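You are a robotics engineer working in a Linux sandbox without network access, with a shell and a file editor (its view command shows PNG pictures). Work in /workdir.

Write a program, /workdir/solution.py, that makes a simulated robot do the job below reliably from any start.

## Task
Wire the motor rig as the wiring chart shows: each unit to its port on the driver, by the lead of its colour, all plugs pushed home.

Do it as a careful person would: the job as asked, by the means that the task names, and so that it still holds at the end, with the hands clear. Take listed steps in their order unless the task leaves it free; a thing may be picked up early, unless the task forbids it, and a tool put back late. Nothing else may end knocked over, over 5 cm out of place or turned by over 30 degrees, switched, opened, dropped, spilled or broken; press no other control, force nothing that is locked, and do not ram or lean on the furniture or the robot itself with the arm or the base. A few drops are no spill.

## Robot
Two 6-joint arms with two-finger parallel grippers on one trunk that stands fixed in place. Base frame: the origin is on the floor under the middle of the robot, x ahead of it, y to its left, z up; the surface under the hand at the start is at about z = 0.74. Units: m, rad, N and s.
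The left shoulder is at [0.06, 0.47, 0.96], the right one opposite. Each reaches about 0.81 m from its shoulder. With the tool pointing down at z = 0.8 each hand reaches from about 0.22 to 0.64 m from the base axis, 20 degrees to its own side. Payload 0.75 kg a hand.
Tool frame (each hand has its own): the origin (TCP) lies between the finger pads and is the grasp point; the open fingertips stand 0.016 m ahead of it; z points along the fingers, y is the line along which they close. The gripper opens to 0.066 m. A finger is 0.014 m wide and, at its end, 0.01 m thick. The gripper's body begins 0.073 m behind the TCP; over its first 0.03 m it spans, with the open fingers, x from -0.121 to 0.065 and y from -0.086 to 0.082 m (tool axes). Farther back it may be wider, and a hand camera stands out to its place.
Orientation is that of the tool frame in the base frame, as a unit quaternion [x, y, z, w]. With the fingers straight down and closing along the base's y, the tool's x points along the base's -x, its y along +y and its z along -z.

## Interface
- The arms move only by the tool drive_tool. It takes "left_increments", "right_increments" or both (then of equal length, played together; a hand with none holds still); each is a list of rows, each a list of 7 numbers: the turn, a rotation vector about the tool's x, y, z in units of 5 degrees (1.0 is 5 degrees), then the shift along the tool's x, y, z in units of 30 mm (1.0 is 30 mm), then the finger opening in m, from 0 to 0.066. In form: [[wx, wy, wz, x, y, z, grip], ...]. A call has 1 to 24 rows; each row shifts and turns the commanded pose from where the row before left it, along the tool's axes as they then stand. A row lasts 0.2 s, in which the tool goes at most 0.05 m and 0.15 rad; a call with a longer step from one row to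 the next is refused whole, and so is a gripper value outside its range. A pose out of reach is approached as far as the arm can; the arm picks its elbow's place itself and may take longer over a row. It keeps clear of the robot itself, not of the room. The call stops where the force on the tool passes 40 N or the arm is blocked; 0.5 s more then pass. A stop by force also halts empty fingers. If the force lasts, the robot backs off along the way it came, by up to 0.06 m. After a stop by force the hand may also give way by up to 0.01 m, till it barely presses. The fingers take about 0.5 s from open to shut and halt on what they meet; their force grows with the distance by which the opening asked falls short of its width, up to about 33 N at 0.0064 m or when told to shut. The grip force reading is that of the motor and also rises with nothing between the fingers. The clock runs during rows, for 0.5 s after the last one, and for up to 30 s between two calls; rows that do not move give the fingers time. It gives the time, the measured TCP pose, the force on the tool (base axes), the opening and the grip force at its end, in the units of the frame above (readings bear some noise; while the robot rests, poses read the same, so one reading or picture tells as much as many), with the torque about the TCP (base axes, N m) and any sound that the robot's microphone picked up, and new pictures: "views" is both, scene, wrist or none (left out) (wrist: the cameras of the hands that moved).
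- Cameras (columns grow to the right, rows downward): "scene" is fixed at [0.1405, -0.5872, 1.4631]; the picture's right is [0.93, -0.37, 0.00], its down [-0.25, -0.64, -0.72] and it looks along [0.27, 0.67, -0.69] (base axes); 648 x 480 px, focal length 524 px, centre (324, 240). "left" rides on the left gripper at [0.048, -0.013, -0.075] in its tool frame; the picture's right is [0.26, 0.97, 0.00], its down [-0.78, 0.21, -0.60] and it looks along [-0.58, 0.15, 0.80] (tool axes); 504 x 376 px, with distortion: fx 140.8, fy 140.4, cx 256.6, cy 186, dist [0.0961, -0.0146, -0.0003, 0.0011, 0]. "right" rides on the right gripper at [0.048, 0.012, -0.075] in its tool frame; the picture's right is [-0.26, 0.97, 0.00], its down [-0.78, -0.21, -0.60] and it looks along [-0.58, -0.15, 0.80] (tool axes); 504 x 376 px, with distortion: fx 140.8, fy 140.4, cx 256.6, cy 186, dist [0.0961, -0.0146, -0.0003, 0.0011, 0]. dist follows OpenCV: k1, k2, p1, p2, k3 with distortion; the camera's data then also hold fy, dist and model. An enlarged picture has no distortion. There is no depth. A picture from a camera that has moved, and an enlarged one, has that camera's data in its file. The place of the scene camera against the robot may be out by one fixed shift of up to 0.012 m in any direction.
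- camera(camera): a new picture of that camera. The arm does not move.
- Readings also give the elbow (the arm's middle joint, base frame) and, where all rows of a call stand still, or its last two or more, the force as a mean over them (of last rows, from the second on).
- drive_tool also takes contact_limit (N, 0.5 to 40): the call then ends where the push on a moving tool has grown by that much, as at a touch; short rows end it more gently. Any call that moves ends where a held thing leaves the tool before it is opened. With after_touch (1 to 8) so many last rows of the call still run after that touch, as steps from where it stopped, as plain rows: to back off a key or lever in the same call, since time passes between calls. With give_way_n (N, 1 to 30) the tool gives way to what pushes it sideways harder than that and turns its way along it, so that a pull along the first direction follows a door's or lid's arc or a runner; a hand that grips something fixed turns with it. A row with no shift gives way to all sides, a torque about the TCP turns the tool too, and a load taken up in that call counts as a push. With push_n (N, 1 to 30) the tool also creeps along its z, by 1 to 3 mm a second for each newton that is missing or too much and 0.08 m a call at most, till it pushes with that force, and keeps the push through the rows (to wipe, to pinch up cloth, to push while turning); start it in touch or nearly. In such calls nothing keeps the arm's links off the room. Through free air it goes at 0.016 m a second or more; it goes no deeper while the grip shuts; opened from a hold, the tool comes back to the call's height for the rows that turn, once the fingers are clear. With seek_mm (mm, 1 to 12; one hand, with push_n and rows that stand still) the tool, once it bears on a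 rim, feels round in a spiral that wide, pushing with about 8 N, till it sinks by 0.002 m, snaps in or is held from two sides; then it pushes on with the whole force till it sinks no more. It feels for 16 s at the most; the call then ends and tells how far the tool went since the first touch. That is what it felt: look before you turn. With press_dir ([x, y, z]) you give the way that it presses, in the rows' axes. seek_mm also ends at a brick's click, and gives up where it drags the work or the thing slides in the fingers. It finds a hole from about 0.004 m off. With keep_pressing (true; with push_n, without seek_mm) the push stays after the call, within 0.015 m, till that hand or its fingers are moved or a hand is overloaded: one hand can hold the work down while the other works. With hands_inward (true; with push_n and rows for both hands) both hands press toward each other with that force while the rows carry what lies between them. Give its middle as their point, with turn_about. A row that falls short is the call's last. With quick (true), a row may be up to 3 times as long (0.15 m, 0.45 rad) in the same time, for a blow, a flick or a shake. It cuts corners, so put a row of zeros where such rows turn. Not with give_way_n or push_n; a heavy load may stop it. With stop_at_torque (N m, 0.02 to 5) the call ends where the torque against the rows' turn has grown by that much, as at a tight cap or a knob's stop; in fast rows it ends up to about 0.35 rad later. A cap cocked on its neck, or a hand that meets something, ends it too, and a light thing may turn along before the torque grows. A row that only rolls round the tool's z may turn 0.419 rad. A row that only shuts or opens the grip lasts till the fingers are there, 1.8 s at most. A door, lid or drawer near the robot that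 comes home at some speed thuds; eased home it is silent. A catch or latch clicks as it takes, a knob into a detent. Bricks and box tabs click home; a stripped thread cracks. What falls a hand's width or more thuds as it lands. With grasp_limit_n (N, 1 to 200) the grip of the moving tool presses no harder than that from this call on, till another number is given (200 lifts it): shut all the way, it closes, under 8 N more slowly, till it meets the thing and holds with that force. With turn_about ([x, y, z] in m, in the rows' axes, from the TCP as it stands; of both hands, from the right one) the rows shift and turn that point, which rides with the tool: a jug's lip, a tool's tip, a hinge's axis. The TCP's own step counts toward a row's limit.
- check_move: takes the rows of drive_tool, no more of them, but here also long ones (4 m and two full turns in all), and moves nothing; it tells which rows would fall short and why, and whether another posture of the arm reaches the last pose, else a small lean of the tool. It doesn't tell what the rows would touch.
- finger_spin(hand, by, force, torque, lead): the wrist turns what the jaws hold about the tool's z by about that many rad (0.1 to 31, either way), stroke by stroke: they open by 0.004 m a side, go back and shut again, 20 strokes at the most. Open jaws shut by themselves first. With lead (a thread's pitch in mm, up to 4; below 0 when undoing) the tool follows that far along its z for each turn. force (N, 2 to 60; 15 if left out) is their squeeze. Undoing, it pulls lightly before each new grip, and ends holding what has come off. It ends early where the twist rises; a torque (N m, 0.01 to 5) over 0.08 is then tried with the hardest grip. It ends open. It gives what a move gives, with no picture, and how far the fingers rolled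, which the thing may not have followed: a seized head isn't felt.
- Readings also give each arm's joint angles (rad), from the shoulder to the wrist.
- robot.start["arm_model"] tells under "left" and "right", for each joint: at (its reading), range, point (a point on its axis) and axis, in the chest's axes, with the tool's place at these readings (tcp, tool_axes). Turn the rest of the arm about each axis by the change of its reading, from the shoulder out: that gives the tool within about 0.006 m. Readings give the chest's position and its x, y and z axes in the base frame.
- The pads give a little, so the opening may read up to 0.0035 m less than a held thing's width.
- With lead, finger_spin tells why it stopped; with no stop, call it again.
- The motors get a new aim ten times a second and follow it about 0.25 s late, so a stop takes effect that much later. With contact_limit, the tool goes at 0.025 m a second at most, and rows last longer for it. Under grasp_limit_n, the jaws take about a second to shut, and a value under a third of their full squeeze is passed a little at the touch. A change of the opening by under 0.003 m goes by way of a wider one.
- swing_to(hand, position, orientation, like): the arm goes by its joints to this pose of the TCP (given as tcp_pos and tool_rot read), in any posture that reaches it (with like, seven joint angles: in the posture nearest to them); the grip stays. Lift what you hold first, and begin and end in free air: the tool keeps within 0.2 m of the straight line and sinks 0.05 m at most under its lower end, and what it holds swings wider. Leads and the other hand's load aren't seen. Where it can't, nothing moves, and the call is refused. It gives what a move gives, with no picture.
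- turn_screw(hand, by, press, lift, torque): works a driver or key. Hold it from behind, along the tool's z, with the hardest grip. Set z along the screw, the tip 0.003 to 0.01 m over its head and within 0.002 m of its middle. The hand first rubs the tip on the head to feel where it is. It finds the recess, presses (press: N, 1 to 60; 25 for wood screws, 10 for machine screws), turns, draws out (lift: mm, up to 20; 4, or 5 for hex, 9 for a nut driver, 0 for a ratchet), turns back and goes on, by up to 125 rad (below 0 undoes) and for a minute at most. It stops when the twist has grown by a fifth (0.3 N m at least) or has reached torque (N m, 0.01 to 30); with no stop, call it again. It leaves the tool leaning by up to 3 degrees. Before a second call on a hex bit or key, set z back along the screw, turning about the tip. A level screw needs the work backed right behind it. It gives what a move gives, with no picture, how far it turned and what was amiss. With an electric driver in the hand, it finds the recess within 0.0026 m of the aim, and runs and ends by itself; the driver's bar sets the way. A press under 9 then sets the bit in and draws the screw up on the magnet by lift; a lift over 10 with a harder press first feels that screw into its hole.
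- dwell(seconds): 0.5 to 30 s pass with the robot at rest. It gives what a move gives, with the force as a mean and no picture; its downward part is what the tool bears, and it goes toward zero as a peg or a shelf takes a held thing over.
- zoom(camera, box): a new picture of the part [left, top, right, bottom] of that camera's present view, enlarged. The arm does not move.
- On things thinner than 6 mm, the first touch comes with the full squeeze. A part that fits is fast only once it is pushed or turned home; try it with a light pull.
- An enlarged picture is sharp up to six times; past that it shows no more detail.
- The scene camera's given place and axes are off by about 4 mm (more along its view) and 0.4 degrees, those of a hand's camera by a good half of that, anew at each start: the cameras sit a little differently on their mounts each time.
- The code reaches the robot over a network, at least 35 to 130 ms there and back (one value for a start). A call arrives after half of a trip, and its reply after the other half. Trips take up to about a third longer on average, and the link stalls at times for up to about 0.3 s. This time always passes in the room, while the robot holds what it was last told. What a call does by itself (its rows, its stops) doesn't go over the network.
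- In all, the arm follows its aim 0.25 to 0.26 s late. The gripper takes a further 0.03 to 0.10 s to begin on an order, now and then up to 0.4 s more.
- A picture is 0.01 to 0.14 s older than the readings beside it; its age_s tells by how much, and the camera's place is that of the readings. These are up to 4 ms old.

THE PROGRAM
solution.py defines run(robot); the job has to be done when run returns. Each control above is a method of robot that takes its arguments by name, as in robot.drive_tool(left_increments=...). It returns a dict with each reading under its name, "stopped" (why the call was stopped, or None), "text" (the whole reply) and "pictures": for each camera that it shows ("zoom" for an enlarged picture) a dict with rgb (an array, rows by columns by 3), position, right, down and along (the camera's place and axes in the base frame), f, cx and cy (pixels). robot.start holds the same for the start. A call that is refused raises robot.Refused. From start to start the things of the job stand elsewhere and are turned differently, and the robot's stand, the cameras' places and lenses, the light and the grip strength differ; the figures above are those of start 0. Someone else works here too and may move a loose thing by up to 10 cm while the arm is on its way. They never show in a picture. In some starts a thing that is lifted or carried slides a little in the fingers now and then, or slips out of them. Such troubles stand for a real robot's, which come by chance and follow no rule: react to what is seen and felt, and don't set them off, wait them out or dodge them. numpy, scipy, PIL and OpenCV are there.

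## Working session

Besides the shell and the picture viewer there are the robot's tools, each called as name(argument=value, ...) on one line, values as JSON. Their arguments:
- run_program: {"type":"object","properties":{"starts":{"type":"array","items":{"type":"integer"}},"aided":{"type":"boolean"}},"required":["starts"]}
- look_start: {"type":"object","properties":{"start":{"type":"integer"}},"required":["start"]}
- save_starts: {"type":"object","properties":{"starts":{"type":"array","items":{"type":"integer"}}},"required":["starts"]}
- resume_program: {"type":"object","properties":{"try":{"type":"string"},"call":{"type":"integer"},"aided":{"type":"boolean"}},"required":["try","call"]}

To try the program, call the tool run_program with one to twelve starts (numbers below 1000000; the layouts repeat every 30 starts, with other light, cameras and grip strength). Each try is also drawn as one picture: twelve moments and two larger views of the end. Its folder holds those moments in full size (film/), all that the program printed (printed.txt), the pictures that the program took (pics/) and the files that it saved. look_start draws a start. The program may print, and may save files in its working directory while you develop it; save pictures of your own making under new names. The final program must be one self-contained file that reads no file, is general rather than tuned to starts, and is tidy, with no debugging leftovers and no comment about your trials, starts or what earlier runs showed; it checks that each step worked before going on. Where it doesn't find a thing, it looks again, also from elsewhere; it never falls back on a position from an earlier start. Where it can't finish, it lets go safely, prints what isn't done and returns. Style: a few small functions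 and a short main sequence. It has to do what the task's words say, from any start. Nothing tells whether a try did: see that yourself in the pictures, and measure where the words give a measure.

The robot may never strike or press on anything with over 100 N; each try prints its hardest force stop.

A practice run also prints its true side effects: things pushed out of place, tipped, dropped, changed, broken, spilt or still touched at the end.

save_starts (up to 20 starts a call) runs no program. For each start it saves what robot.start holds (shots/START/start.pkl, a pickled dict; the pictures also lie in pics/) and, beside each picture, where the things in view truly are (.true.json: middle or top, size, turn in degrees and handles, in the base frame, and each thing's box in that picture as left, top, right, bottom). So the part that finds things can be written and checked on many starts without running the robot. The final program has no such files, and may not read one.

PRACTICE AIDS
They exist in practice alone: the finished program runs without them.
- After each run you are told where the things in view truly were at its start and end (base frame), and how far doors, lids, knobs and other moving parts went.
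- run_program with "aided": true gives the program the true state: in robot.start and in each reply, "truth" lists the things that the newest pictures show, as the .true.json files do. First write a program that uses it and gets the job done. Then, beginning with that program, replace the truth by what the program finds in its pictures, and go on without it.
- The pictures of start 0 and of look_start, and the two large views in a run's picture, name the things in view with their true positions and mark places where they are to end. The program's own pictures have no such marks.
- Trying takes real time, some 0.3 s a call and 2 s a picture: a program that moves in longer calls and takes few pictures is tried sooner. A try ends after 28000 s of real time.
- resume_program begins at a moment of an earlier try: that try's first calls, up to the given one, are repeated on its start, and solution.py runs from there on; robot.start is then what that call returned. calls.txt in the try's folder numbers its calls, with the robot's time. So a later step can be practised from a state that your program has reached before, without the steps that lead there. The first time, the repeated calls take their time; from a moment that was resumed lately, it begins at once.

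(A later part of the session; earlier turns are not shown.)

```bash
cd /workdir && sed -n 1,420p main.py
```

```text
"""Wires the motor rig: each unit to its port on the driver, by the lead that the chart names.

All places are in the rig's frame: the origin is on the bench under the middle of the rig's face,
X runs into the face, Y to the left and Z up. Each hand finds the rig with its own camera and goes
on correcting the model of its arm by the sockets and labels that it sees.
"""
from collections import Counter, namedtuple
from contextlib import suppress
from functools import cached_property, lru_cache
from itertools import combinations, islice, permutations, product

import cv2
import numpy as np
from scipy.optimize import linear_sum_assignment
from scipy.spatial.transform import Rotation
from devlog import log, mm, dg, desc, DEV  #D

X, Y, Z = np.eye(3)
DEG = np.pi / 180
inv, norm = np.linalg.inv, np.linalg.norm

# The rig's build. For each socket: its y, then its label's y, width and height.
FACE = {
    "BATTERY": (0.31, 0.3093, 0.0496, 0.0082), "BASE": (0.24, 0.2394, 0.0420, 0.0110),
    "ELBOW": (0.17, 0.1702, 0.0494, 0.0100), "1": (0.10, 0.1000, 0.0040, 0.0130),
    "2": (0.06, 0.0602, 0.0090, 0.0130), "3": (0.02, 0.0203, 0.0090, 0.0130),
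    "4": (-0.02, -0.0204, 0.0096, 0.0130), "5": (-0.06, -0.0597, 0.0090, 0.0130),
    "6": (-0.10, -0.0998, 0.0090, 0.0130), "WRIST": (-0.17, -0.1703, 0.0496, 0.0106),
    "GRIP": (-0.24, -0.2402, 0.0420, 0.0116), "LAMP": (-0.31, -0.3107, 0.0420, 0.0102),
}
PLATE_Z, SOCKET_Z, LABEL_Z, TOP_Z = 0.012, 0.044, 0.0619, 0.072
DRIVER_WORD = np.array([0.029, 0.041, TOP_Z])
SOCKETS = {name: np.array([0, place[0], SOCKET_Z]) for name, place in FACE.items()}
PX = 0.0004  # a pixel's size where the rig's face is drawn flat
CHART_ROWS = [np.array([0.118, 0, 0.3054 - 0.0331 * row]) for row in range(6)]

# A plug's frame lies in the middle of its body, with x towards the pin. Profiles are (x, radius).
BODY = [(-0.014, 0.0054), (-0.0135, 0.00585), (0.0135, 0.00585), (0.014, 0.0054)]
RELIEF = [(-0.024, 0.0026), (-0.014, 0.0038)]
SHOULDER, PIN, PLUG_Z = 0.014, 0.010, 0.006
TIP = (SHOULDER + PIN) * X
SLACK = 0.27  # how far from one plug the other may be carried
LEG = 0.145  # a wired lead hangs in a V with legs of this length
# log(red / green) and log(blue / green) against the bench's wood: at the palest, at the deepest, and the leeway
TINTS = {"red": ((0.6, 0.2), (1.25, 0.0), 0.22), "orange": ((0.41, -0.24), (0.68, -1.5), 0.13),
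         "yellow": ((0.02, -0.68), (0.13, -2.2), 0.15), "green": ((-0.6, -0.14), (-1.15, -0.45), 0.25),
         "blue": ((-0.36, 0.7), (-0.8, 1.0), 0.22), "white": ((-0.11, 0.2), (-0.17, 0.31), 0.11)}

JOINTS = [0, 1, 3, 4, 5, 6]  # the readings that are real joints
STIFFNESS = np.array([200, 300, 300, 60, 150, 20])  # N m / rad
# how far a joint's aim must be ahead to move it backward and forward, rad
FRICTION = np.array([[-3, -25, -8, -3, -3, -3], [3, 13, 7, 3, 3, 3]]) * 1e-3
AJAR, WIDE = 0.021, 0.066  # the fingers' opening beside a plug, and at the most
HOVER = 0.062  # from how far back the hand looks at what it is going to grip
# the tool's X, Z and tilt in degrees for looks at the bench: all over, at its near edge, from above, under the plugs
OUTLOOKS = (-0.18, 0.19, 20), (-0.2, 0.19, 2), (-0.09, 0.15, 8), (-0.17, 0.14, 32)


Plug = namedtuple("Plug", "colour sure pose")
# A hand grips a plug or its cord at a pose, to wire it to a socket, to pull it to an end pose, or else to lay it aside.
Way = namedtuple("Way", "cost hand plug grip_at grasp socket end", defaults=(None, None))


class Setback(Exception):
    """A step did not work; the main loop looks again and plans anew."""


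# ---------------------------------------------------------------- geometry

def pose(R=np.eye(3), p=(0, 0, 0)):
    T = np.eye(4)
    T[:3, :3], T[:3, 3] = R, p
    return T


def turn(v):
    return cv2.Rodrigues(np.asarray(v, float))[0]


def nudge(T, d):
    return pose(turn(d[3:]) @ T[:3, :3], T[:3, 3] + d[:3])


def shifted(T, d):
    return pose(T[:3, :3], T[:3, 3] + d)


def backed(T, distance):
    """The tool's pose drawn back along the fingers."""
    return shifted(T, -distance * T[:3, 2])


def offset(A, B):
    return np.r_[B[:3, 3] - A[:3, 3], Rotation.from_matrix(B[:3, :3] @ A[:3, :3].T).as_rotvec()]


def carry(T, P):
    return P @ T[:3, :3].T + T[:3, 3]


def unit(v):
    return v / norm(v, axis=-1, keepdims=True)


def heading(T):
    return np.arctan2(T[1, 0], T[0, 0])


def leaning(tilt, yaw=0.0):
    """The tool's orientation with the fingers tilted forward from straight down."""
    return turn(yaw * Z) @ turn((np.pi - tilt) * Y)


def grid(centre, right, down, nx, ny):
    return centre + np.arange(-nx, nx + 1)[:, None] * right + np.arange(-ny, ny + 1)[:, None, None] * down


def lattice(xs, ys, zs=(0,)):
    """All points with these coordinates, given in mm."""
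    return np.array(list(product(xs, ys, zs))) * 0.001


# ---------------------------------------------------------------- pictures

def camera_pose(pic):
    axes = np.c_[pic["right"], pic["down"], pic["along"]]
    return pose(Rotation.from_matrix(axes).as_matrix(), pic["position"])


def read(image, uv):
    """The image's values at these columns and rows; nought outside it."""
    rows = np.float32(np.clip(uv, -9, 9999)).reshape(len(uv), -1, 2)
    return cv2.remap(image, rows, None, cv2.INTER_LINEAR).reshape(uv.shape[:-1] + image.shape[2:])


class View:
    """An enlarged picture from a hand's camera, with the joint angles q and the camera's pose T."""

    def __init__(self, pic, hand, q):
        self.rgb, self.f, self.centre = pic["rgb"], pic["f"], np.array([pic["cx"], pic["cy"]]) - 0.5
        self.q, self.T, self.wood = q, hand.eye(q), hand.wood
        self.fingers = np.zeros(self.rgb.shape[:2], np.float32)
        for side in (1, -1):
            corners = np.r_[lattice((-8, 8), (0, 4), [17]), lattice((-19, 19), (0, 38), [-43])] + hand.opening / 2 * Y
            uv = self.project(carry(hand.tool(q), corners * [1, side, 1]))
            cv2.fillConvexPoly(self.fingers, cv2.convexHull(np.int32(uv)), 1)

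    @cached_property
    def colours(self):
        """How well each pixel bears each lead's colour, from 0 to 1."""
        light = np.float32((blur(self.rgb, 0.7) + 6) / self.wood)
        tint, maps = np.log(light[..., ::2] / light[..., 1:2]), {}
        for colour, (pale, deep, leeway) in TINTS.items():
            way = np.subtract(deep, pale)
            depth = np.clip((tint - pale) @ way / (way @ way), 0, 1)
            miss = norm(tint - pale - depth[..., None] * way, axis=-1) / (leeway * (1 + 0.5 * depth))
            maps[colour] = np.float32(np.clip(2.5 - 2 * miss, 0, 1))
        maps["white"] *= np.clip(5 * light[..., 1] - 2.5, 0, 1)
        maps["white"] *= 1 - grown(maps["blue"], 2)  # blue on wood blurs to white
        return maps

    def project(self, P):
        Q = (P - self.T[:3, 3]) @ self.T[:3, :3]
        return Q[..., :2] / np.maximum(Q[..., 2:], 1e-4) * self.f + self.centre

    def sample(self, P, image):
        return read(image, self.project(P))

    def sees(self, P, margin=4):
        uv = self.project(P)
        return np.all((uv > margin) & (uv < np.array(self.rgb.shape[1::-1]) - margin), axis=-1)


def blur(image, sigma):
    return cv2.GaussianBlur(np.float32(image), (0, 0), sigma)


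def grown(image, n):
    return cv2.dilate(image, np.ones((2 * n + 1, 2 * n + 1)))


def others(maps, colour):
    return np.max([image for c, image in maps.items() if c != colour], axis=0)


@lru_cache(None)
def lettering(text, w, h, pad):
    """A word drawn w by h pixels large, in the middle of a margin."""
    im = np.zeros((200, 160 * len(text)), np.uint8)
    cv2.putText(im, text, (20, 160), cv2.FONT_HERSHEY_SIMPLEX, 5, 255, 22)
    x, y, a, b = cv2.boundingRect(im)
    nx, ny = (2 * round(s / 2 + pad) + 1 for s in (w, h))
    sx, sy = 4 * w / a, 4 * h / b
    M = np.array([[sx, 0, 2 * nx - 0.5 - sx * (x + a / 2 - 0.5)], [0, sy, 2 * ny - 0.5 - sy * (y + b / 2 - 0.5)]])
    return np.float32(cv2.resize(cv2.warpAffine(im, M, (4 * nx, 4 * ny)), (nx, ny), interpolation=cv2.INTER_AREA))


def likeness(patch, mark, floor):
    """Normalised correlation that gives little for a patch flatter than floor."""
    mark, patch = np.float32(mark - mark.mean()), patch - patch.mean()
    mean, square = (cv2.matchTemplate(a, np.ones_like(mark), cv2.TM_CCORR) / mark.size for a in (patch, patch ** 2))
    spread = np.sqrt(np.maximum(square - mean ** 2, 0) + floor ** 2)
    return cv2.matchTemplate(patch, mark, cv2.TM_CCORR) / (mark.size * mark.std() * spread)


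def summit(a, b, c):
    """Where the parabola through three neighbours peaks, from the middle one."""
    return np.clip(0.5 * (a - c) / np.minimum(a - 2 * b + c, -1e-9), -1, 1)


def peak(score):
    """The highest score and its column and row, from the map's middle."""
    j, i = np.unravel_index(np.argmax(score), score.shape)
    di, dj = (summit(*line[k - 1:k + 2]) if 0 < k < len(line) - 1 else 0
              for line, k in ((score[j], i), (score[:, i], j)))
    return score[j, i], i + di - score.shape[1] // 2, j + dj - score.shape[0] // 2


# ---------------------------------------------------------------- seeing the rig

def face_marks():
    """What is to be seen on the rig's face: kind, place and looks."""
    r = np.hypot(*np.mgrid[-15:16, -15:16]) * PX
    ring = np.exp(-((r - 0.0037) / 0.0004) ** 2)
    edge = np.repeat(np.sign(np.arange(-6.0, 7))[:, None], 31, 1)
    for name, (y, label_y, w, h) in FACE.items():
        yield "socket", SOCKETS[name], ring if name.isdigit() else ring - 0.45 * (r < 0.0034)
        if name != "1":  # a bare stroke is no sure mark
            yield "label", np.array([0, label_y, LABEL_Z]), lettering(name, w / PX, h / PX, 5)
        for dy in (-0.011, 0.011):
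            yield "edge", np.array([0, y + dy, PLATE_Z]), edge


def mark_scores(view, n):
    """For each mark in view, how well it fits within n pixels of where it is expected."""
    red, _, blue = cv2.split(np.float32(view.rgb) + 8)
    for kind, P, mark in face_marks():
        h, w = np.array(mark.shape) // 2
        if not view.sees(grid(P, w * PX * Y, h * PX * Z, 1, 1)).all():
            continue
        grain = 0.001 / norm(view.project(P + 0.001 * np.array([Y, Z])) - view.project(P), axis=1).min()
        if grain > (0.0011 if kind == "socket" else 0.0025):
            continue
        area = grid(P, -PX * Y, -PX * Z, w + n, h + n)
        mark = blur(mark, np.hypot(0.8, 0.6 * grain / PX))
        score = likeness(blur(view.sample(area, red), 0.8), mark, 1.5 if kind == "socket" else 3)
        if kind == "edge":  # the plate's upper edge, not its lower one, leads from grey to brown
            score *= likeness(blur(view.sample(area, np.log(red / blue)), 0.8), mark, 0.03) > 0.5
        yield kind, P, grain, score


def match_marks(view, reach):
    """The marks that agree on one shift: (kind, place, ray in the camera's axes, weights for y and z)."""
    n = int(reach / PX)
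    maps, found = list(mark_scores(view, n)), []
    votes = np.zeros((2 * n + 1, 2 * n + 1))
    for kind, _, _, score in maps:
        votes += np.maximum(cv2.dilate(score, np.ones((7, 7))) - 0.5, 0) * (0.3 if kind == "edge" else 1)
    _, i0, j0 = peak(blur(votes, 2))
    down, across = np.mgrid[-n:n + 1, -n:n + 1]
    for kind, P, grain, score in maps:
        least, doubt = {"socket": (0.65, 0.25), "label": (0.75, 0.5), "edge": (0.85, 1.0)}[kind]
        score = score - 15 * np.maximum(np.hypot(down - j0, (across - i0) * (kind != "edge")) * PX - 0.002, 0)
        best, i, j = peak(score[:, n:n + 1] if kind == "edge" else score)
        if best > least and max(abs(i), abs(j)) < n - 0.5:
            ray = (P - i * PX * Y - j * PX * Z - view.T[:3, 3]) @ view.T[:3, :3]
            found.append((kind, P, ray, np.array([kind != "edge", 1]) / (doubt * (grain + PX))))
    return found


def find_driver(view):
    """Searches for the word on the driver's top. Gives the rig's pose that it implies."""
    grey, word = np.float32(view.rgb[..., 1]), blur(lettering("DRIVER", 111, 21, 6), 1.5)
    eye, best = view.T[:3, 3], (0, np.eye(4))
    for yaw, scale in product(np.arange(-14, 15, 2) * DEG, np.arange(0.8, 1.25, 0.04)):
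        R, middle = turn(yaw * Z), eye + scale * (DRIVER_WORD - eye)
        P = grid(middle, -0.001 * R[:, 1], -0.001 * R[:, 0], 250, 120)
        score, i, j = peak(likeness(blur(view.sample(P, grey), 1), word, 8))
        if score > best[0]:
            best = score, pose(R, middle - R @ (DRIVER_WORD + [0.001 * j, 0.001 * i, 0]))
    return best[1]


def read_column(view, words, y, width, height):
    """The order of these words down a column of the chart, or None if it is not plain. Sizes are in mm."""
    grey, scores = np.float32(view.rgb).mean(2), np.zeros((6, 6))
    for row, middle in enumerate(CHART_ROWS):
        cell = grid(middle + 0.001 * y * Y, -0.001 * Y, -0.001 * Z, width // 2, height // 2 + 14)
        patch = blur(view.sample(cell, grey), 1)
        for k, word in enumerate(words):
            marks = (lettering(word.upper(), w, height, 2) for w in np.arange(0.6, 1.2, 0.03) * height * len(word))
            scores[row, k] = max(np.abs(likeness(patch, blur(mark, 1), 3)).max() for mark in marks)
    rows, order = linear_sum_assignment(scores, maximize=True)
    log("  chart", [words[k] for k in order], scores[rows, order].round(2), np.sort(scores)[:, -2].round(2))  #D
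    plain = (scores[rows, order] > 0.65) & (scores.argmax(1) == order)
    return [words[k] for k in order] if plain.sum() >= 5 else None


# ---------------------------------------------------------------- seeing plugs

def bench_colour(view):
    """The wood's red, green and blue in a view of the bench."""
    P = grid(np.array([-0.13, view.T[1, 3], 0]), 0.004 * X, 0.004 * Y, 30, 60)
    pixels = view.sample(P, blur(view.rgb, 1) + 6)[view.sees(P)]
    pixels = pixels[pixels[:, 1] > 0.5 * np.percentile(pixels[:, 1], 80)]
    return np.median(pixels / pixels[:, 1:2], 0) * np.median(pixels[:, 1])


def colour_channels(view, colour):
    """Images in which this colour outshines bench, fingers and rig. White takes two: it is brighter
    than the fingers and bluer than the bench."""
    light = blur((view.rgb + 6.0) / view.wood, np.clip(view.f / 500, 0.7, 1.3))
    if colour == "white":
        return [np.log(light[..., 2]), 2.5 * np.log(light[..., 2] / light[..., 0])]
    mix = np.exp(np.insert(np.average(TINTS[colour][:2], 0, (2, 1)), 1, 0))
    return [light @ np.float32(mix - mix.mean())]


def fall(images, inner, outer):
    """How much the images darken from the inner to the outer pixels."""
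    inner, outer = (np.clip(uv, 0, np.array(images[0].shape[::-1]) - 1) for uv in (inner, outer))
    return norm([np.maximum(read(image, inner) - read(image, outer), 0) for image in images], axis=0)


def outline(view, T, profile, count):
    """Points of a turned shape that lie on its outline in the picture, their normals, and the outline."""
    a = np.arange(48) * np.pi / 24
    P = np.vstack([np.c_[np.full(48, x), r * np.cos(a), r * np.sin(a)] for x, r in profile])
    uv = np.float32(view.project(carry(T, P)))
    hull = cv2.convexHull(uv, returnPoints=False).ravel()
    loop = np.r_[hull, hull[0]]
    edges = np.diff(uv[loop], axis=0)
    ends = np.r_[0, np.cumsum(norm(edges, axis=1))]
    at = (np.arange(count) + 0.5) * ends[-1] / count
    k = np.searchsorted(ends, at) - 1
    part = ((at - ends[k]) / (ends[k + 1] - ends[k]))[:, None]
    return P[loop[k]] * (1 - part) + P[loop[k + 1]] * part, unit(edges[k][:, ::-1] * [1, -1]), uv[hull]


def coloured_outline(view, T, grain):
    """The outline of a plug's coloured part: its body, less the black relief where that is in front."""
    P, N, body = outline(view, T, BODY, 70)
    if (view.T[:3, 3] - T[:3, 3]) @ T[:3, 0] > -SHOULDER:
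        return P, N
    P2, N2, relief = outline(view, T, RELIEF, 36)

    def depth_in(hull, points):
        pixels = view.project(carry(T, points)).tolist()
        return np.array([cv2.pointPolygonTest(hull, uv, True) for uv in pixels]) * grain

    keep, keep2 = depth_in(relief, P) < -0.0006, depth_in(body, P2) > 0.0008
    return np.r_[P[keep], P2[keep2]], np.r_[N[keep], -N2[keep2]]


def falling_edges(images, uv, normals, reach):
    """Where the images fall most steeply along each normal, and how plain that edge is."""
    pace = max(0.5, reach / 16)
    steps = np.arange(-int(reach / pace) - 3, int(reach / pace) + 4) * pace
    places = uv[:, None] + steps[:, None] * normals[:, None]
    slope = fall(images, places[:, :-2], places[:, 2:])
    k = np.argmax((slope * (1 - 0.6 * (steps[1:-1] / steps[-1]) ** 2))[:, 1:-1], axis=1) + 1
    a, b, c = (slope[np.arange(len(k)), k + d] for d in (-1, 0, 1))
    shift = steps[k + 1] + pace * summit(a, b, c)
    return uv + shift[:, None] * normals, np.clip(b / (0.4 * np.percentile(b, 70) + 1e-9), 0, 1) ** 2


def search_plug(view, images, T, shifts, swings, grain):
    """Yields poses among these shifts and swings (along and about the plug's axes), plainest outline first."""
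    P, N = coloured_outline(view, T, grain)
    turns = Rotation.from_rotvec(swings).as_matrix()
    P = carry(T, (P @ turns.swapaxes(1, 2) + shifts[:, None, None]).reshape(-1, len(P), 3))
    uv, width = view.project(P), max(0.0008 / grain, 1.2) * N
    edges = fall(images, uv - width, uv + width)
    score = (edges / (edges + 0.3 * np.percentile(edges, 95) + 1e-9)).mean(1)
    while True:
        k = score.argmax()
        yield T @ pose(turns[k % len(turns)], shifts[k // len(turns)])
        score[norm(uv[:, ::4] - uv[k, ::4], axis=2).max(1) * grain < 0.0015] = 0


def pull_plug(view, images, T, prior, hidden, grain):
    """Pulls a plug's outline onto the picture's edges. Gives the pose and the share of the outline that fits."""
    def moved(T, d):
        return T @ pose(turn([0, d[3], d[4]]), d[:3])

    def misses(T):
        return np.r_[((view.project(carry(T, P)) - uv) * N).sum(1) * grain / sigma, prior(T)]

    sigma = 0.00015 + 0.5 * grain
    for reach in (0.0015, 0.001, 0.0006):
        P, N = coloured_outline(view, T, grain)
        uv, plain = falling_edges(images, view.project(carry(T, P)), N, reach / grain)
        weight = ~hidden(T, P) if hidden else np.ones(len(P))
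        plain *= view.sees(carry(T, P), 2) * weight
        for k in (2, 4, 6):
            miss = misses(T)
            J = np.array([misses(moved(T, 1e-6 * e)) - miss for e in np.eye(5)]).T / 1e-6
            trust = np.ones(len(miss))
            trust[:len(P)] = plain / (1 + (miss[:len(P)] / max(1, reach / k / sigma)) ** 2)
            H = J.T @ (J * trust[:, None]) + np.diag([2e5, 2e5, 2e5, 30, 30])
            T = moved(T, -np.linalg.solve(H, J.T @ (trust * miss)))
    return T, np.sum((np.abs(misses(T)[:len(P)]) < 1.5) * (plain > 0.15)) / (weight.sum() + 1)


def fit_plug(view, T, colour, prior, shifts, swings, hidden=None):
    """The pose near T at which a plug fits the picture best, and the share of its outline that fits."""
    images, grain = colour_channels(view, colour), norm(T[:3, 3] - view.T[:3, 3]) / view.f
    best = T, 0.0
    for start in islice(search_plug(view, images, T, shifts, swings, grain), 4 if hidden else 1):
        best = max(best, pull_plug(view, images, start, prior, hidden, grain), key=lambda fit: fit[1])
        if best[1] > 0.9:
            break
    return best


def lying(T):
    """How far a plug's pose is from lying on the bench, on its whole length or on one end."""
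    return [(T[2, 3] - PLUG_Z - SHOULDER * abs(T[2, 0])) / 0.0004, np.arcsinh(T[2, 0] / 0.02)]
```

```bash
cd /workdir && sed -n 420,830p main.py
```

```text
def plug_scores(view, C, turns, own, covered, dark):
    """How much each place in C, at each turn, looks like a plug: a coloured body, a black relief, a cord."""
    axes = turns[:, :, 0]
    sides = unit(np.cross(axes, (C - view.T[:3, 3])[:, None]))

    def at(image, xs, ys):
        x, y, _ = lattice(xs, ys).T[..., None]
        return view.sample(C[:, None, None] + x * axes[:, None] + y * sides[:, :, None], image)

    body, hidden = (at(image, (-9, -4, 1, 6, 11), (-4.2, -1.5, 1.5, 4.2)).mean(2) for image in (own, covered))
    around = 0.7 * at(own, (-10, -3, 3, 10), (-9, 9)).mean(2) + 0.3 * at(own, [21], (-3, 0, 3)).mean(2)
    relief = at(dark, (-17, -20, -23), (-1, 1)).max(2) * (1 - at(own, [-21], (-1, 1)).mean(2) / 2)
    cord = at(own + 0.6 * covered, [-31], (-3, -1.5, 0, 1.5, 3)).max(2)
    return np.clip(body / 0.6, 0, 1) * body / (1.01 - hidden) * (1 - around) * (0.4 + 0.4 * relief + 0.2 * cord)


def spot_plugs(view, colour, wired):
    """The plugs of one colour that lie on the bench in this view, the surest first."""
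    def hidden(T, P):
        return view.sample(carry(T, P), grown(covered, 1)) > 0.5

    known = view.fingers.copy()
    for name in wired:
        cv2.fillConvexPoly(known, np.int32(outline(view, pose(p=seat(name)), BODY + RELIEF, 1)[2]), 1)
    own = view.colours[colour] * (1 - grown(known - view.fingers, 2))
    covered = grown(np.maximum(known, others(view.colours, colour)), 1) * (1 - own)
    P = grid(np.array([-0.176, view.T[1, 3], PLUG_Z]), 0.002 * Y, 0.002 * X, 150, 85)
    near = (norm(P - view.T[:3, 3], axis=-1) < 3 * view.T[2, 3]) & (np.abs(P[..., 1]) < 0.42)
    solid, plain = (cv2.blur(view.sample(P, image), (5, 5)) for image in (own + 0.75 * covered, own))
    C = P[near & (solid > 0.55) & (plain > 0.25)][:4000]
    if not len(C):
        return []
    bright = np.float32(view.rgb.max(2))
    shade = bright / min(np.average(bright, weights=own), view.wood[0])
    dark = np.maximum(np.clip(2.6 - 4 * shade, 0, 1) * (1 - known), 0.4 * covered) * (1 - own)
    turns = np.array([turn(a * Z) for a in np.arange(0, 360, 10) * DEG])
    score, found = plug_scores(view, C, turns, own, covered, dark), []
    for _ in range(4):
        k, a = np.unravel_index(score.argmax(), score.shape)
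        if score[k, a] < 0.35:
            break
        T, share = fit_plug(view, pose(turns[a], C[k]), colour, lying, lattice(range(-6, 7), range(-3, 4)),
                            lattice([0], (0, 350), range(-240, 241, 80)), hidden)
        both = np.array([T[:3, :3], T[:3, :3] * [-1, -1, 1]])
        looks = plug_scores(view, T[None, :3, 3], both, own, covered, dark)[0]
        log("    spot", colour, desc(T), round(share, 2), looks.round(2))  #D
        if view.sees(carry(T, lattice((-26, 26), [0]))).all():
            found.append(Plug(colour, share * looks.max(), pose(both[looks.argmax()], T[:3, 3])))
            DEV.spots.append((colour, found[-1].pose, share, looks.max()))  #D
        apart = np.abs((C - C[k]) @ turns[a])
        score[(apart[:, 0] < 0.02) & (apart[:, 1] < 0.008)] = 0
    return sorted((plug for plug in found if plug.sure > 0.28), key=lambda plug: -plug.sure)


class Bench:
    """Where the leads' colours and the loose plugs were last seen."""
    places = grid(np.array([-0.15, 0, 0.004]), 0.002 * Y, 0.002 * X, 220, 80)
    beside = lattice(range(-8, 13, 2), (-16, -14, -12, -10, -8, 8, 10, 12, 14, 16))  # where the fingers go
    over = lattice(range(-26, 25, 2), range(-6, 7, 2))

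    def __init__(self):
        self.own = {colour: np.zeros(self.places.shape[:2], np.float32) for colour in TINTS}
        self.foreign, self.loose = dict(self.own), {colour: [] for colour in TINTS}

    def at(self, image, P):
        return read(image, (P - self.places[0, 0])[..., 1::-1] / 0.002)

    def note(self, view, missing, wired):
        """Takes in what a view shows. Of each colour, so many plugs are missing from their sockets."""
        def may_be_there(plug):
            plain = self.at(np.float32(shown), carry(plug.pose, 1.3 * self.over)).min() == 1
            body = carry(plug.pose, lattice(range(-12, 13, 2), (-2, 0, 2)))
            coloured = self.at(self.own[plug.colour], body).mean() > 0.3
            return coloured and not (plain and norm(plug.pose[:3, 3] - view.T[:3, 3]) < 0.18)

        rays = unit(self.places - view.T[:3, 3])
        shown = view.sees(self.places) & (view.sample(self.places, view.fingers) == 0) & (rays[..., 2] < -0.45)
        for colour, known in self.loose.items():
            self.own[colour][shown] = view.sample(self.places, view.colours[colour])[shown]
            seen, plugs = spot_plugs(view, colour, wired) if missing[colour] else [], []
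            for plug in seen:  #D
                DEV.mark(view, plug.pose)  #D
            kept = [plug._replace(sure=0.97 * plug.sure) for plug in known if may_be_there(plug)]
            for plug in sorted(seen + kept, key=lambda plug: -plug.sure - 0.3 * any(plug is other for other in seen)):
                if all(norm(plug.pose[:3, 3] - other.pose[:3, 3]) > 0.013 for other in plugs):
                    plugs.append(plug)
            self.loose[colour] = plugs[:missing[colour]]
        self.foreign = {colour: others(self.own, colour) for colour in TINTS}

    def twins(self, colour, place):
        """The poses of the loose plugs of a colour, but for the one at this place."""
        return [plug.pose for plug in self.loose[colour] if norm(plug.pose[:3, 3] - place) > 0.005]

    def aside(self, plug):
        """How far to shift a grip on a plug so that a finger wedges in between it and a twin that lies close by."""
        for twin in self.twins(plug.colour, plug.pose[:3, 3]):
            x, y, _ = carry(inv(plug.pose), twin[:3, 3])
            if abs(x) < 0.025 and abs(y) < 0.027:
                return plug.pose[:3, :3] @ [0.003, -np.sign(y) * min(0.0155 - abs(y) / 2, 0.0055), 0]
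        return np.zeros(3)

    def crowding(self, T, colour, reach=0.03, own=True):
        """A cost for the cords that lie over a plug or a piece of cord at T, or where the fingers would go."""
        over, beside = carry(T, self.over[np.abs(self.over[:, 0]) < reach]), carry(T, self.beside)
        length = self.at(self.foreign[colour], over).sum() + self.at(self.foreign[colour], beside).sum() / 2
        if own:
            length += self.at(self.own[colour], beside) @ (np.abs(self.beside[:, 1]) > 0.011) / 2
        return 2 * np.sqrt(1 + length) - 2

    def strikes(self, T, plug):
        """Whether the fingers at T would come down on any loose plug but this one."""
        bodies = (carry(inv(T) @ other.pose, lattice(range(-18, 19, 6), [0], [2]))
                  for plugs in self.loose.values() for other in plugs if other is not plug)
        return any(clearance(P, AJAR).min() < 0.005 for P in bodies)

    def trace(self, plug):
        """Follows a plug's cord. Yields its plain parts: the length from the plug, and a pose facing that way."""
        own = blur(self.own[plug.colour], 0.6)
        image = np.maximum(own, 0.45 * grown(self.foreign[plug.colour], 1))
        paths, angles, scores = carry(plug.pose, -0.024 * X)[None, None], np.array([heading(plug.pose)]), np.zeros(1)
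        for _ in range(30):
            parent = np.repeat(np.arange(len(paths)), 9)
            bend = np.resize([-6, -4, -2, -1, 0, 1, 2, 4, 6], len(parent))
            angles = angles[parent] + 0.12 * bend
            ends = paths[parent, -1] - 0.005 * np.c_[np.cos(angles), np.sin(angles), 0 * angles]
            scores = scores[parent] + self.at(image, ends) - 0.04 * np.abs(bend) ** 1.5
            best = np.argsort(-scores)[:400]
            paths, angles, scores = np.concatenate([paths[parent], ends[:, None]], 1)[best], angles[best], scores[best]
        path = paths[0] * [1, 1, 0] + PLUG_Z * Z
        DEV.cords.append(paths[0])  #D
        for k in range(4, len(path) - 2, 2):
            if self.at(own, path[k - 1:k + 2]).mean() > 0.5 and self.at(image, path[:k]).mean() > 0.45:
                dx, dy, _ = path[k - 2] - path[k + 2]
                yield 0.024 + 0.005 * k, pose(turn(np.arctan2(dy, dx) * Z), path[k])

    def pieces(self, plug):
        """Yields, as trace does, any straight pieces of a plug's cord that are far enough out to lie on the bench."""
        C = self.places[(self.own[plug.colour] > 0.6) & (self.places[..., 0] < -0.07)] + 0.002 * Z
        turns = np.array([turn(a * Z) for a in np.arange(0, 180, 12) * DEG])
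        while len(C):
            P = C[:, None, None] + lattice(range(-10, 11, 2), [0]) @ turns.swapaxes(1, 2)
            score = self.at(blur(self.own[plug.colour], 0.8), P).mean(2)
            k, a = np.unravel_index(score.argmax(), score.shape)
            if score[k, a] < 0.5:
                break
            way = plug.pose[:3, 3] - C[k]
            yield norm(way), pose(turns[a] @ turn(np.pi * (turns[a, :, 0] @ way < 0) * Z), C[k])
            C = C[norm(C - C[k], axis=1) > 0.015]


# ---------------------------------------------------------------- the arms

class Arm:
    """An arm's model, with the joint offsets, camera mount and place of the rig that its pictures show."""

    def __init__(self, start, name):
        self.name, self.side = name, 1 if name == "left" else -1
        model, chest = start["arm_model"][name], np.array(start["chest position"])
        self.at, self.limits, points, axes = (np.array(model[k])[JOINTS] for k in ("at", "range", "point", "axis"))
        self.points, self.axes = points + chest, unit(axes)
        self.zero = pose(Rotation.from_matrix(np.transpose(model["tool_axes"])).as_matrix(), model["tcp"] + chest)
        self.lens = start["pictures"][name]
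        self.take(start)
        self.mount = inv(self.read) @ camera_pose(self.lens)
        # six joint offsets, six errors of the camera's mount, the rig's place and yaw in the base frame
        self.fix = np.r_[np.zeros(12), 0.5, -0.04, 0.74, 0]
        self.doubt = np.diag(np.r_[np.array([0.6, 0.6, 0.8, 2.5, 2.5, 2.5]) * DEG,
                                   [0.002] * 3, [0.3 * DEG] * 3, 0.2, 0.2, 0.003, 1 * DEG] ** 2)
        self.seen_at = self.q

    def take(self, reply):
        readings = ("tool_rot", "tcp_pos", "joint angles", "opening", "ft_force")
        rot, pos, angles, self.opening, self.force = (reply[f"{self.name}_{k}"] for k in readings)
        self.read = pose(Rotation.from_quat(rot).as_matrix(), pos)
        self.q = self.solve(self.read, np.array(angles)[JOINTS])[0]
        self.moment, self.time = reply[f"{self.name}_moment"], reply["time_s"]  #D

    def chain(self, q):
        """The tool's pose in the base frame at these joint angles, and the Jacobian."""
        T, points, axes = np.eye(4), [], []
        for point, axis, angle in zip(self.points, self.axes, q - self.at):
            points.append(carry(T, point))
            axes.append(T[:3, :3] @ axis)
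            R = turn(axis * angle)
            T = T @ pose(R, point - R @ point)
        T = T @ self.zero
        return T, np.vstack([np.cross(axes, T[:3, 3] - points).T, np.transpose(axes)])

    def solve(self, T, q):
        """The joint angles near q that put the tool at T (base frame), and whether they do."""
        for _ in range(25):
            now, J = self.chain(q)
            miss = offset(now, T)
            if norm(miss) < 1e-6:
                return q, True
            step = J.T @ np.linalg.solve(J @ J.T + 1e-6 * np.eye(6), miss)
            q = q + step / max(1, np.abs(step).max() / 0.4)
        return q, False

    def rig(self, fix=None):
        fix = self.fix if fix is None else fix
        return pose(turn(fix[15] * Z), fix[12:15])

    def tool(self, q=None, fix=None):
        """Where the tool truly is, in the rig's frame."""
        q, fix = self.q if q is None else q, self.fix if fix is None else fix
        return inv(self.rig(fix)) @ self.chain(q + fix[:6])[0]

    def eye(self, q=None, fix=None):
        return self.tool(q, fix) @ nudge(self.mount, (self.fix if fix is None else fix)[6:12])

    def joints_for(self, T, q):
        return self.solve(self.rig() @ T, q + self.fix[:6])[0] - self.fix[:6]

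    def wrist(self, T):
        """The way from the shoulder to the wrist with the tool at T, in the base frame."""
        return backed(self.rig() @ T, norm(self.zero[:3, 3] - self.points[4]))[:3, 3] - self.points[1]

    def strain(self, T):
        """A cost for working with the arm nearly straight."""
        return max(norm(self.wrist(T)) - 0.54, 0) / 0.04

    def posture(self, T):
        """Joint angles for T with the elbow up and the wrist bent down, clear of all limits; else None."""
        way, T = self.wrist(T), self.rig() @ T
        if not 0.2 < norm(way) < 0.588:
            return None
        bearing = np.arctan2(way[1], way[0])
        roll = (bearing - np.arctan2(T[0, 1], -T[1, 1]) + 2 * np.pi) % (2 * np.pi) - np.pi
        q, solved = self.solve(T, np.array([bearing, 0.5, 1.5, 0, 0.9, roll]))
        q = q - self.fix[:6]
        q[5] = (q[5] + np.pi) % (2 * np.pi) - np.pi
        inside = np.all((q > self.limits[:, 0] + 0.06) & (q < self.limits[:, 1] - 0.06))
        return q if solved and inside and abs(q[3]) < 1.3 and q[4] > 0.2 else None

    def register(self, view, reaches=None, least=2):
        """Corrects the model by the marks in a view (a Kalman step). Tells whether enough of them fitted."""
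        def misses(step):
            T = self.eye(view.q, self.fix + root @ step)
            D = rays @ T[:3, :3].T
            return (T[:3, 3] - D * T[0, 3] / D[:, :1] - P)[:, 1:] * weights

        drift = 0.1 + min(np.abs(view.q - self.seen_at).max() / 0.5, 1)
        root = np.linalg.cholesky(self.doubt + np.diag(np.r_[[0.06] * 3, [0.25] * 3, [0] * 10] ** 2 * DEG ** 2 * drift))
        if reaches is None:
            P = np.array([0, view.T[1, 3], SOCKET_Z])
            spread = norm([carry(self.eye(view.q, self.fix + d) @ inv(view.T), P) - P for d in root.T])
            widest = np.clip(3 * spread, 0.005, 0.018)
            reaches = [widest] + [r for r in (0.006, 0.0025) if r < 0.7 * widest]
        step, good = np.zeros(16), 0
        for reach in reaches:
            marks, good = match_marks(view, reach), 0
            if sum(m[0] != "edge" for m in marks) < least:
                break
            kinds, P, rays, weights = map(np.array, zip(*marks))
            for k in range(8):
                miss = misses(step).ravel()
                J = np.array([misses(step + 1e-4 * e).ravel() - miss for e in np.eye(16)]).T / 1e-4
                trust = 1 / (1 + (miss / (max(1.5, reach / 0.002) * max(1, 4 - k))) ** 2)
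                H = J.T @ (J * trust[:, None]) + np.eye(16)
                step = step - np.linalg.solve(H, J.T @ (trust * miss) + step)
            view.T = self.eye(view.q, self.fix + root @ step)
            good = np.sum((kinds != "edge") & (np.abs(misses(step)).max(1) < 3))
        before = self.tool(view.q)  #D
        if good >= least:
            self.fix, self.doubt, self.seen_at = self.fix + root @ step, root @ inv(H) @ root.T, view.q
        view.T = self.eye(view.q)
        e = offset(before, self.tool(view.q))  #D
        log("    register", good, [sum(m[0] == k for m in marks) for k in ("socket", "label", "edge")], mm(reaches[0]), "moved", mm(e[:3]), dg(e[3:]), "chi", round(norm(step), 1))  #D
        return good >= least


class Hand(Arm):
    """Moves an arm and takes its pictures."""

    def __init__(self, robot, name):
        super().__init__(robot.start, name)
        self.robot, self.aim, self.grip = robot, self.read, WIDE
        self.friction, self.wood = FRICTION.copy(), np.ones(3)
        self.held = None  # the pose, in the tool's frame, of the plug in the fingers
        self.heard_pop = False  # the sound of a plug that comes out of its socket

    def send(self, aims, rest, **options):
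        """Plays a path of commanded poses (base frame), then some rows at rest."""
        rows = []
        for aim in aims:
            way, start = offset(self.aim, aim), self.aim
            n = int(max(norm(way[:3]) / 0.048, norm(way[3:]) / 0.145)) + 1
            for k in range(1, n + 1):
                aim = nudge(start, way * k / n)
                step, self.aim = offset(np.eye(4), inv(self.aim) @ aim), aim
                rows.append([*(step[3:] / (5 * DEG)), *(step[:3] / 0.03), self.grip])
        rows = np.array(rows + [[0] * 6 + [self.grip]] * rest, float).tolist()
        for k in range(0, len(rows), 24):
            try:
                reply = self.robot.drive_tool(**{f"{self.name}_increments": rows[k:k + 24]}, **options)
            except self.robot.Refused as refusal:
                self.aim = self.read
                raise Setback(f"a move was refused: {refusal}")
            self.take(reply)
            self.heard_pop |= "heard: pop" in reply["text"]
            if reply["stopped"]:
                log("STOPPED", reply["stopped"], self.force)  #D
                self.aim = self.read
                raise Setback(f"the {self.name} arm was stopped")
            if "out of reach" in reply["text"]:
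                log("SHORT", [v for k, v in reply.items() if "out of reach" in k])  #D
                self.aim = self.at_ease()
                return

    def lead(self):
        return self.solve(self.aim, self.q)[0] - self.q

    def at_ease(self):
        """The aim that holds the arm where it is."""
        return self.chain(self.q + self.friction.mean(0))[0]

    def move(self, T, pace=0.035, rest=1, touching=False, push=0, **options):
        """Takes the tool straight to T. The aim leads each joint by its friction, and by what it takes
        to push that many newtons along X."""
        start, goal = self.q, self.posture(T)
        if goal is None:
            goal = self.joints_for(T, start)
            if norm(offset(self.tool(goal), T)) > 1e-4 or np.abs(goal - start).max() > 1:
                raise Setback(f"out of the {self.name} arm's reach")
        here = self.tool()[:3, 3]
        n = int(max(norm(T[:3, 3] - here) / pace, np.abs(goal - start).max() / 0.11)) + 1
        q, lead, aims = start, self.lead(), []
        for part in np.arange(1, n + 1) / n:
            between = start + part * (goal - start)
            q_next = self.joints_for(pose(self.tool(between)[:3, :3], here + part * (T[:3, 3] - here)), between)
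            q_next = q_next if np.abs(q_next - between).max() < 0.5 else between
            speed, q = (q_next - q) * n, q_next
            middle, band = self.friction.mean(0), 0.35 * np.diff(self.friction, axis=0)[0]
            lead = np.where(speed > 0.001, self.friction[1],
                            np.where(speed < -0.001, self.friction[0], np.clip(lead, middle - band, middle + band)))
            strain = self.chain(q)[1][:3].T @ self.rig()[:3, 0] * push / STIFFNESS
            aims.append(self.chain(q + lead + strain)[0])
        self.send(aims, rest, **options)
        if rest and not touching:
            self.learn(speed)
        e = offset(self.tool(), T)  #D
        log("    move", self.name[0], mm(T[:3, 3] - here), "to", mm(T[:3, 3]), "left", mm(e[:3]), dg(e[3:]), "F", self.force)  #D
        DEV.move(self, start, q, speed, touching, push, rest, n)  #D

    def learn(self, speed):
        """The true aim strays from the reckoned one. After a free move, the joints' lag shows how far."""
        lead, way = self.lead(), np.array([speed < -0.003, speed > 0.003])
        due = np.where(way.any(0), (way * self.friction).sum(0), np.clip(lead, *self.friction))
        excess = np.clip(lead - due, -0.015, 0.015)
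        self.aim = self.chain(self.q + lead - 0.55 * excess)[0]
        self.friction = np.clip(self.friction + 0.08 * way * excess, *np.sort([0.5 * FRICTION, 1.6 * FRICTION], axis=0))

    def relax(self):
        """Takes the pressure off whatever the tool bears on."""
        self.send([self.at_ease()], 1)

    def go(self, T, within=0.01):
        """Moves to T and comes to rest there."""
        for _ in range(4):
            self.move(T, rest=2)
            if norm(offset(self.tool(), T)[:3]) < within:
                return
        raise Setback(f"the {self.name} hand did not get there")

    def fingers(self, opening, squeeze=200):
        self.grip = opening
        self.send([], 2, grasp_limit_n=squeeze)

    def look(self, points):
        """An enlarged picture of the part of the room that holds these points."""
        Q = carry(inv(self.eye()), np.reshape(points, (-1, 3)))
        xy = np.clip(Q[:, :2] / np.maximum(Q[:, 2:], 1e-3), -1.7, 1.7)
        r2, (k1, k2) = np.minimum((xy ** 2).sum(1, keepdims=True), 3), self.lens["dist"][:2]
        uv = xy * (1 + k1 * r2 + k2 * r2 ** 2) * self.lens["f"] + [self.lens["cx"], self.lens["cy"]]
        size = np.array(self.lens["rgb"].shape[1::-1])
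        box = np.r_[np.clip(uv.min(0), 0, size - 40), np.clip(uv.max(0), 40, size)]
        pic = self.robot.zoom(camera=self.name, box=box.tolist())["pictures"]["zoom"]
        q = self.solve(camera_pose(pic) @ inv(self.mount), self.q)[0]
        view = View(pic, self, q)
        DEV.view(self, view)  #D
        return view

    def reaches(self, T):
        """Whether the hand gets down to T and away again, without coming near the robot's trunk."""
        clear = (self.rig() @ backed(T, 0.11))[0, 3] > 0.25
        return clear and all(self.posture(P) is not None for P in (T, backed(T, 0.085)))

    def hovers_over(self, T):
        gap = offset(self.tool(), backed(T, HOVER))
        return norm(gap[:3]) < 0.025 and norm(gap[3:]) < 0.45

    def middle(self):
        """The y of the robot's middle."""
        return inv(self.rig())[1, 3]

    def rise(self, height=0.12):
        T = self.tool()
        if T[2, 3] < height - 0.02:
            self.move(shifted(T, [min(0, -0.04 - T[0, 3]) / 2, 0, height - T[2, 3]]), rest=0)

    def park(self):
        T = pose(leaning(0), [-0.16, self.middle() + 0.34 * self.side, 0.27])
        if norm(offset(self.tool(), T)) > 0.06:
            self.rise()
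            self.go(T, 0.03)


# ---------------------------------------------------------------- planning
```

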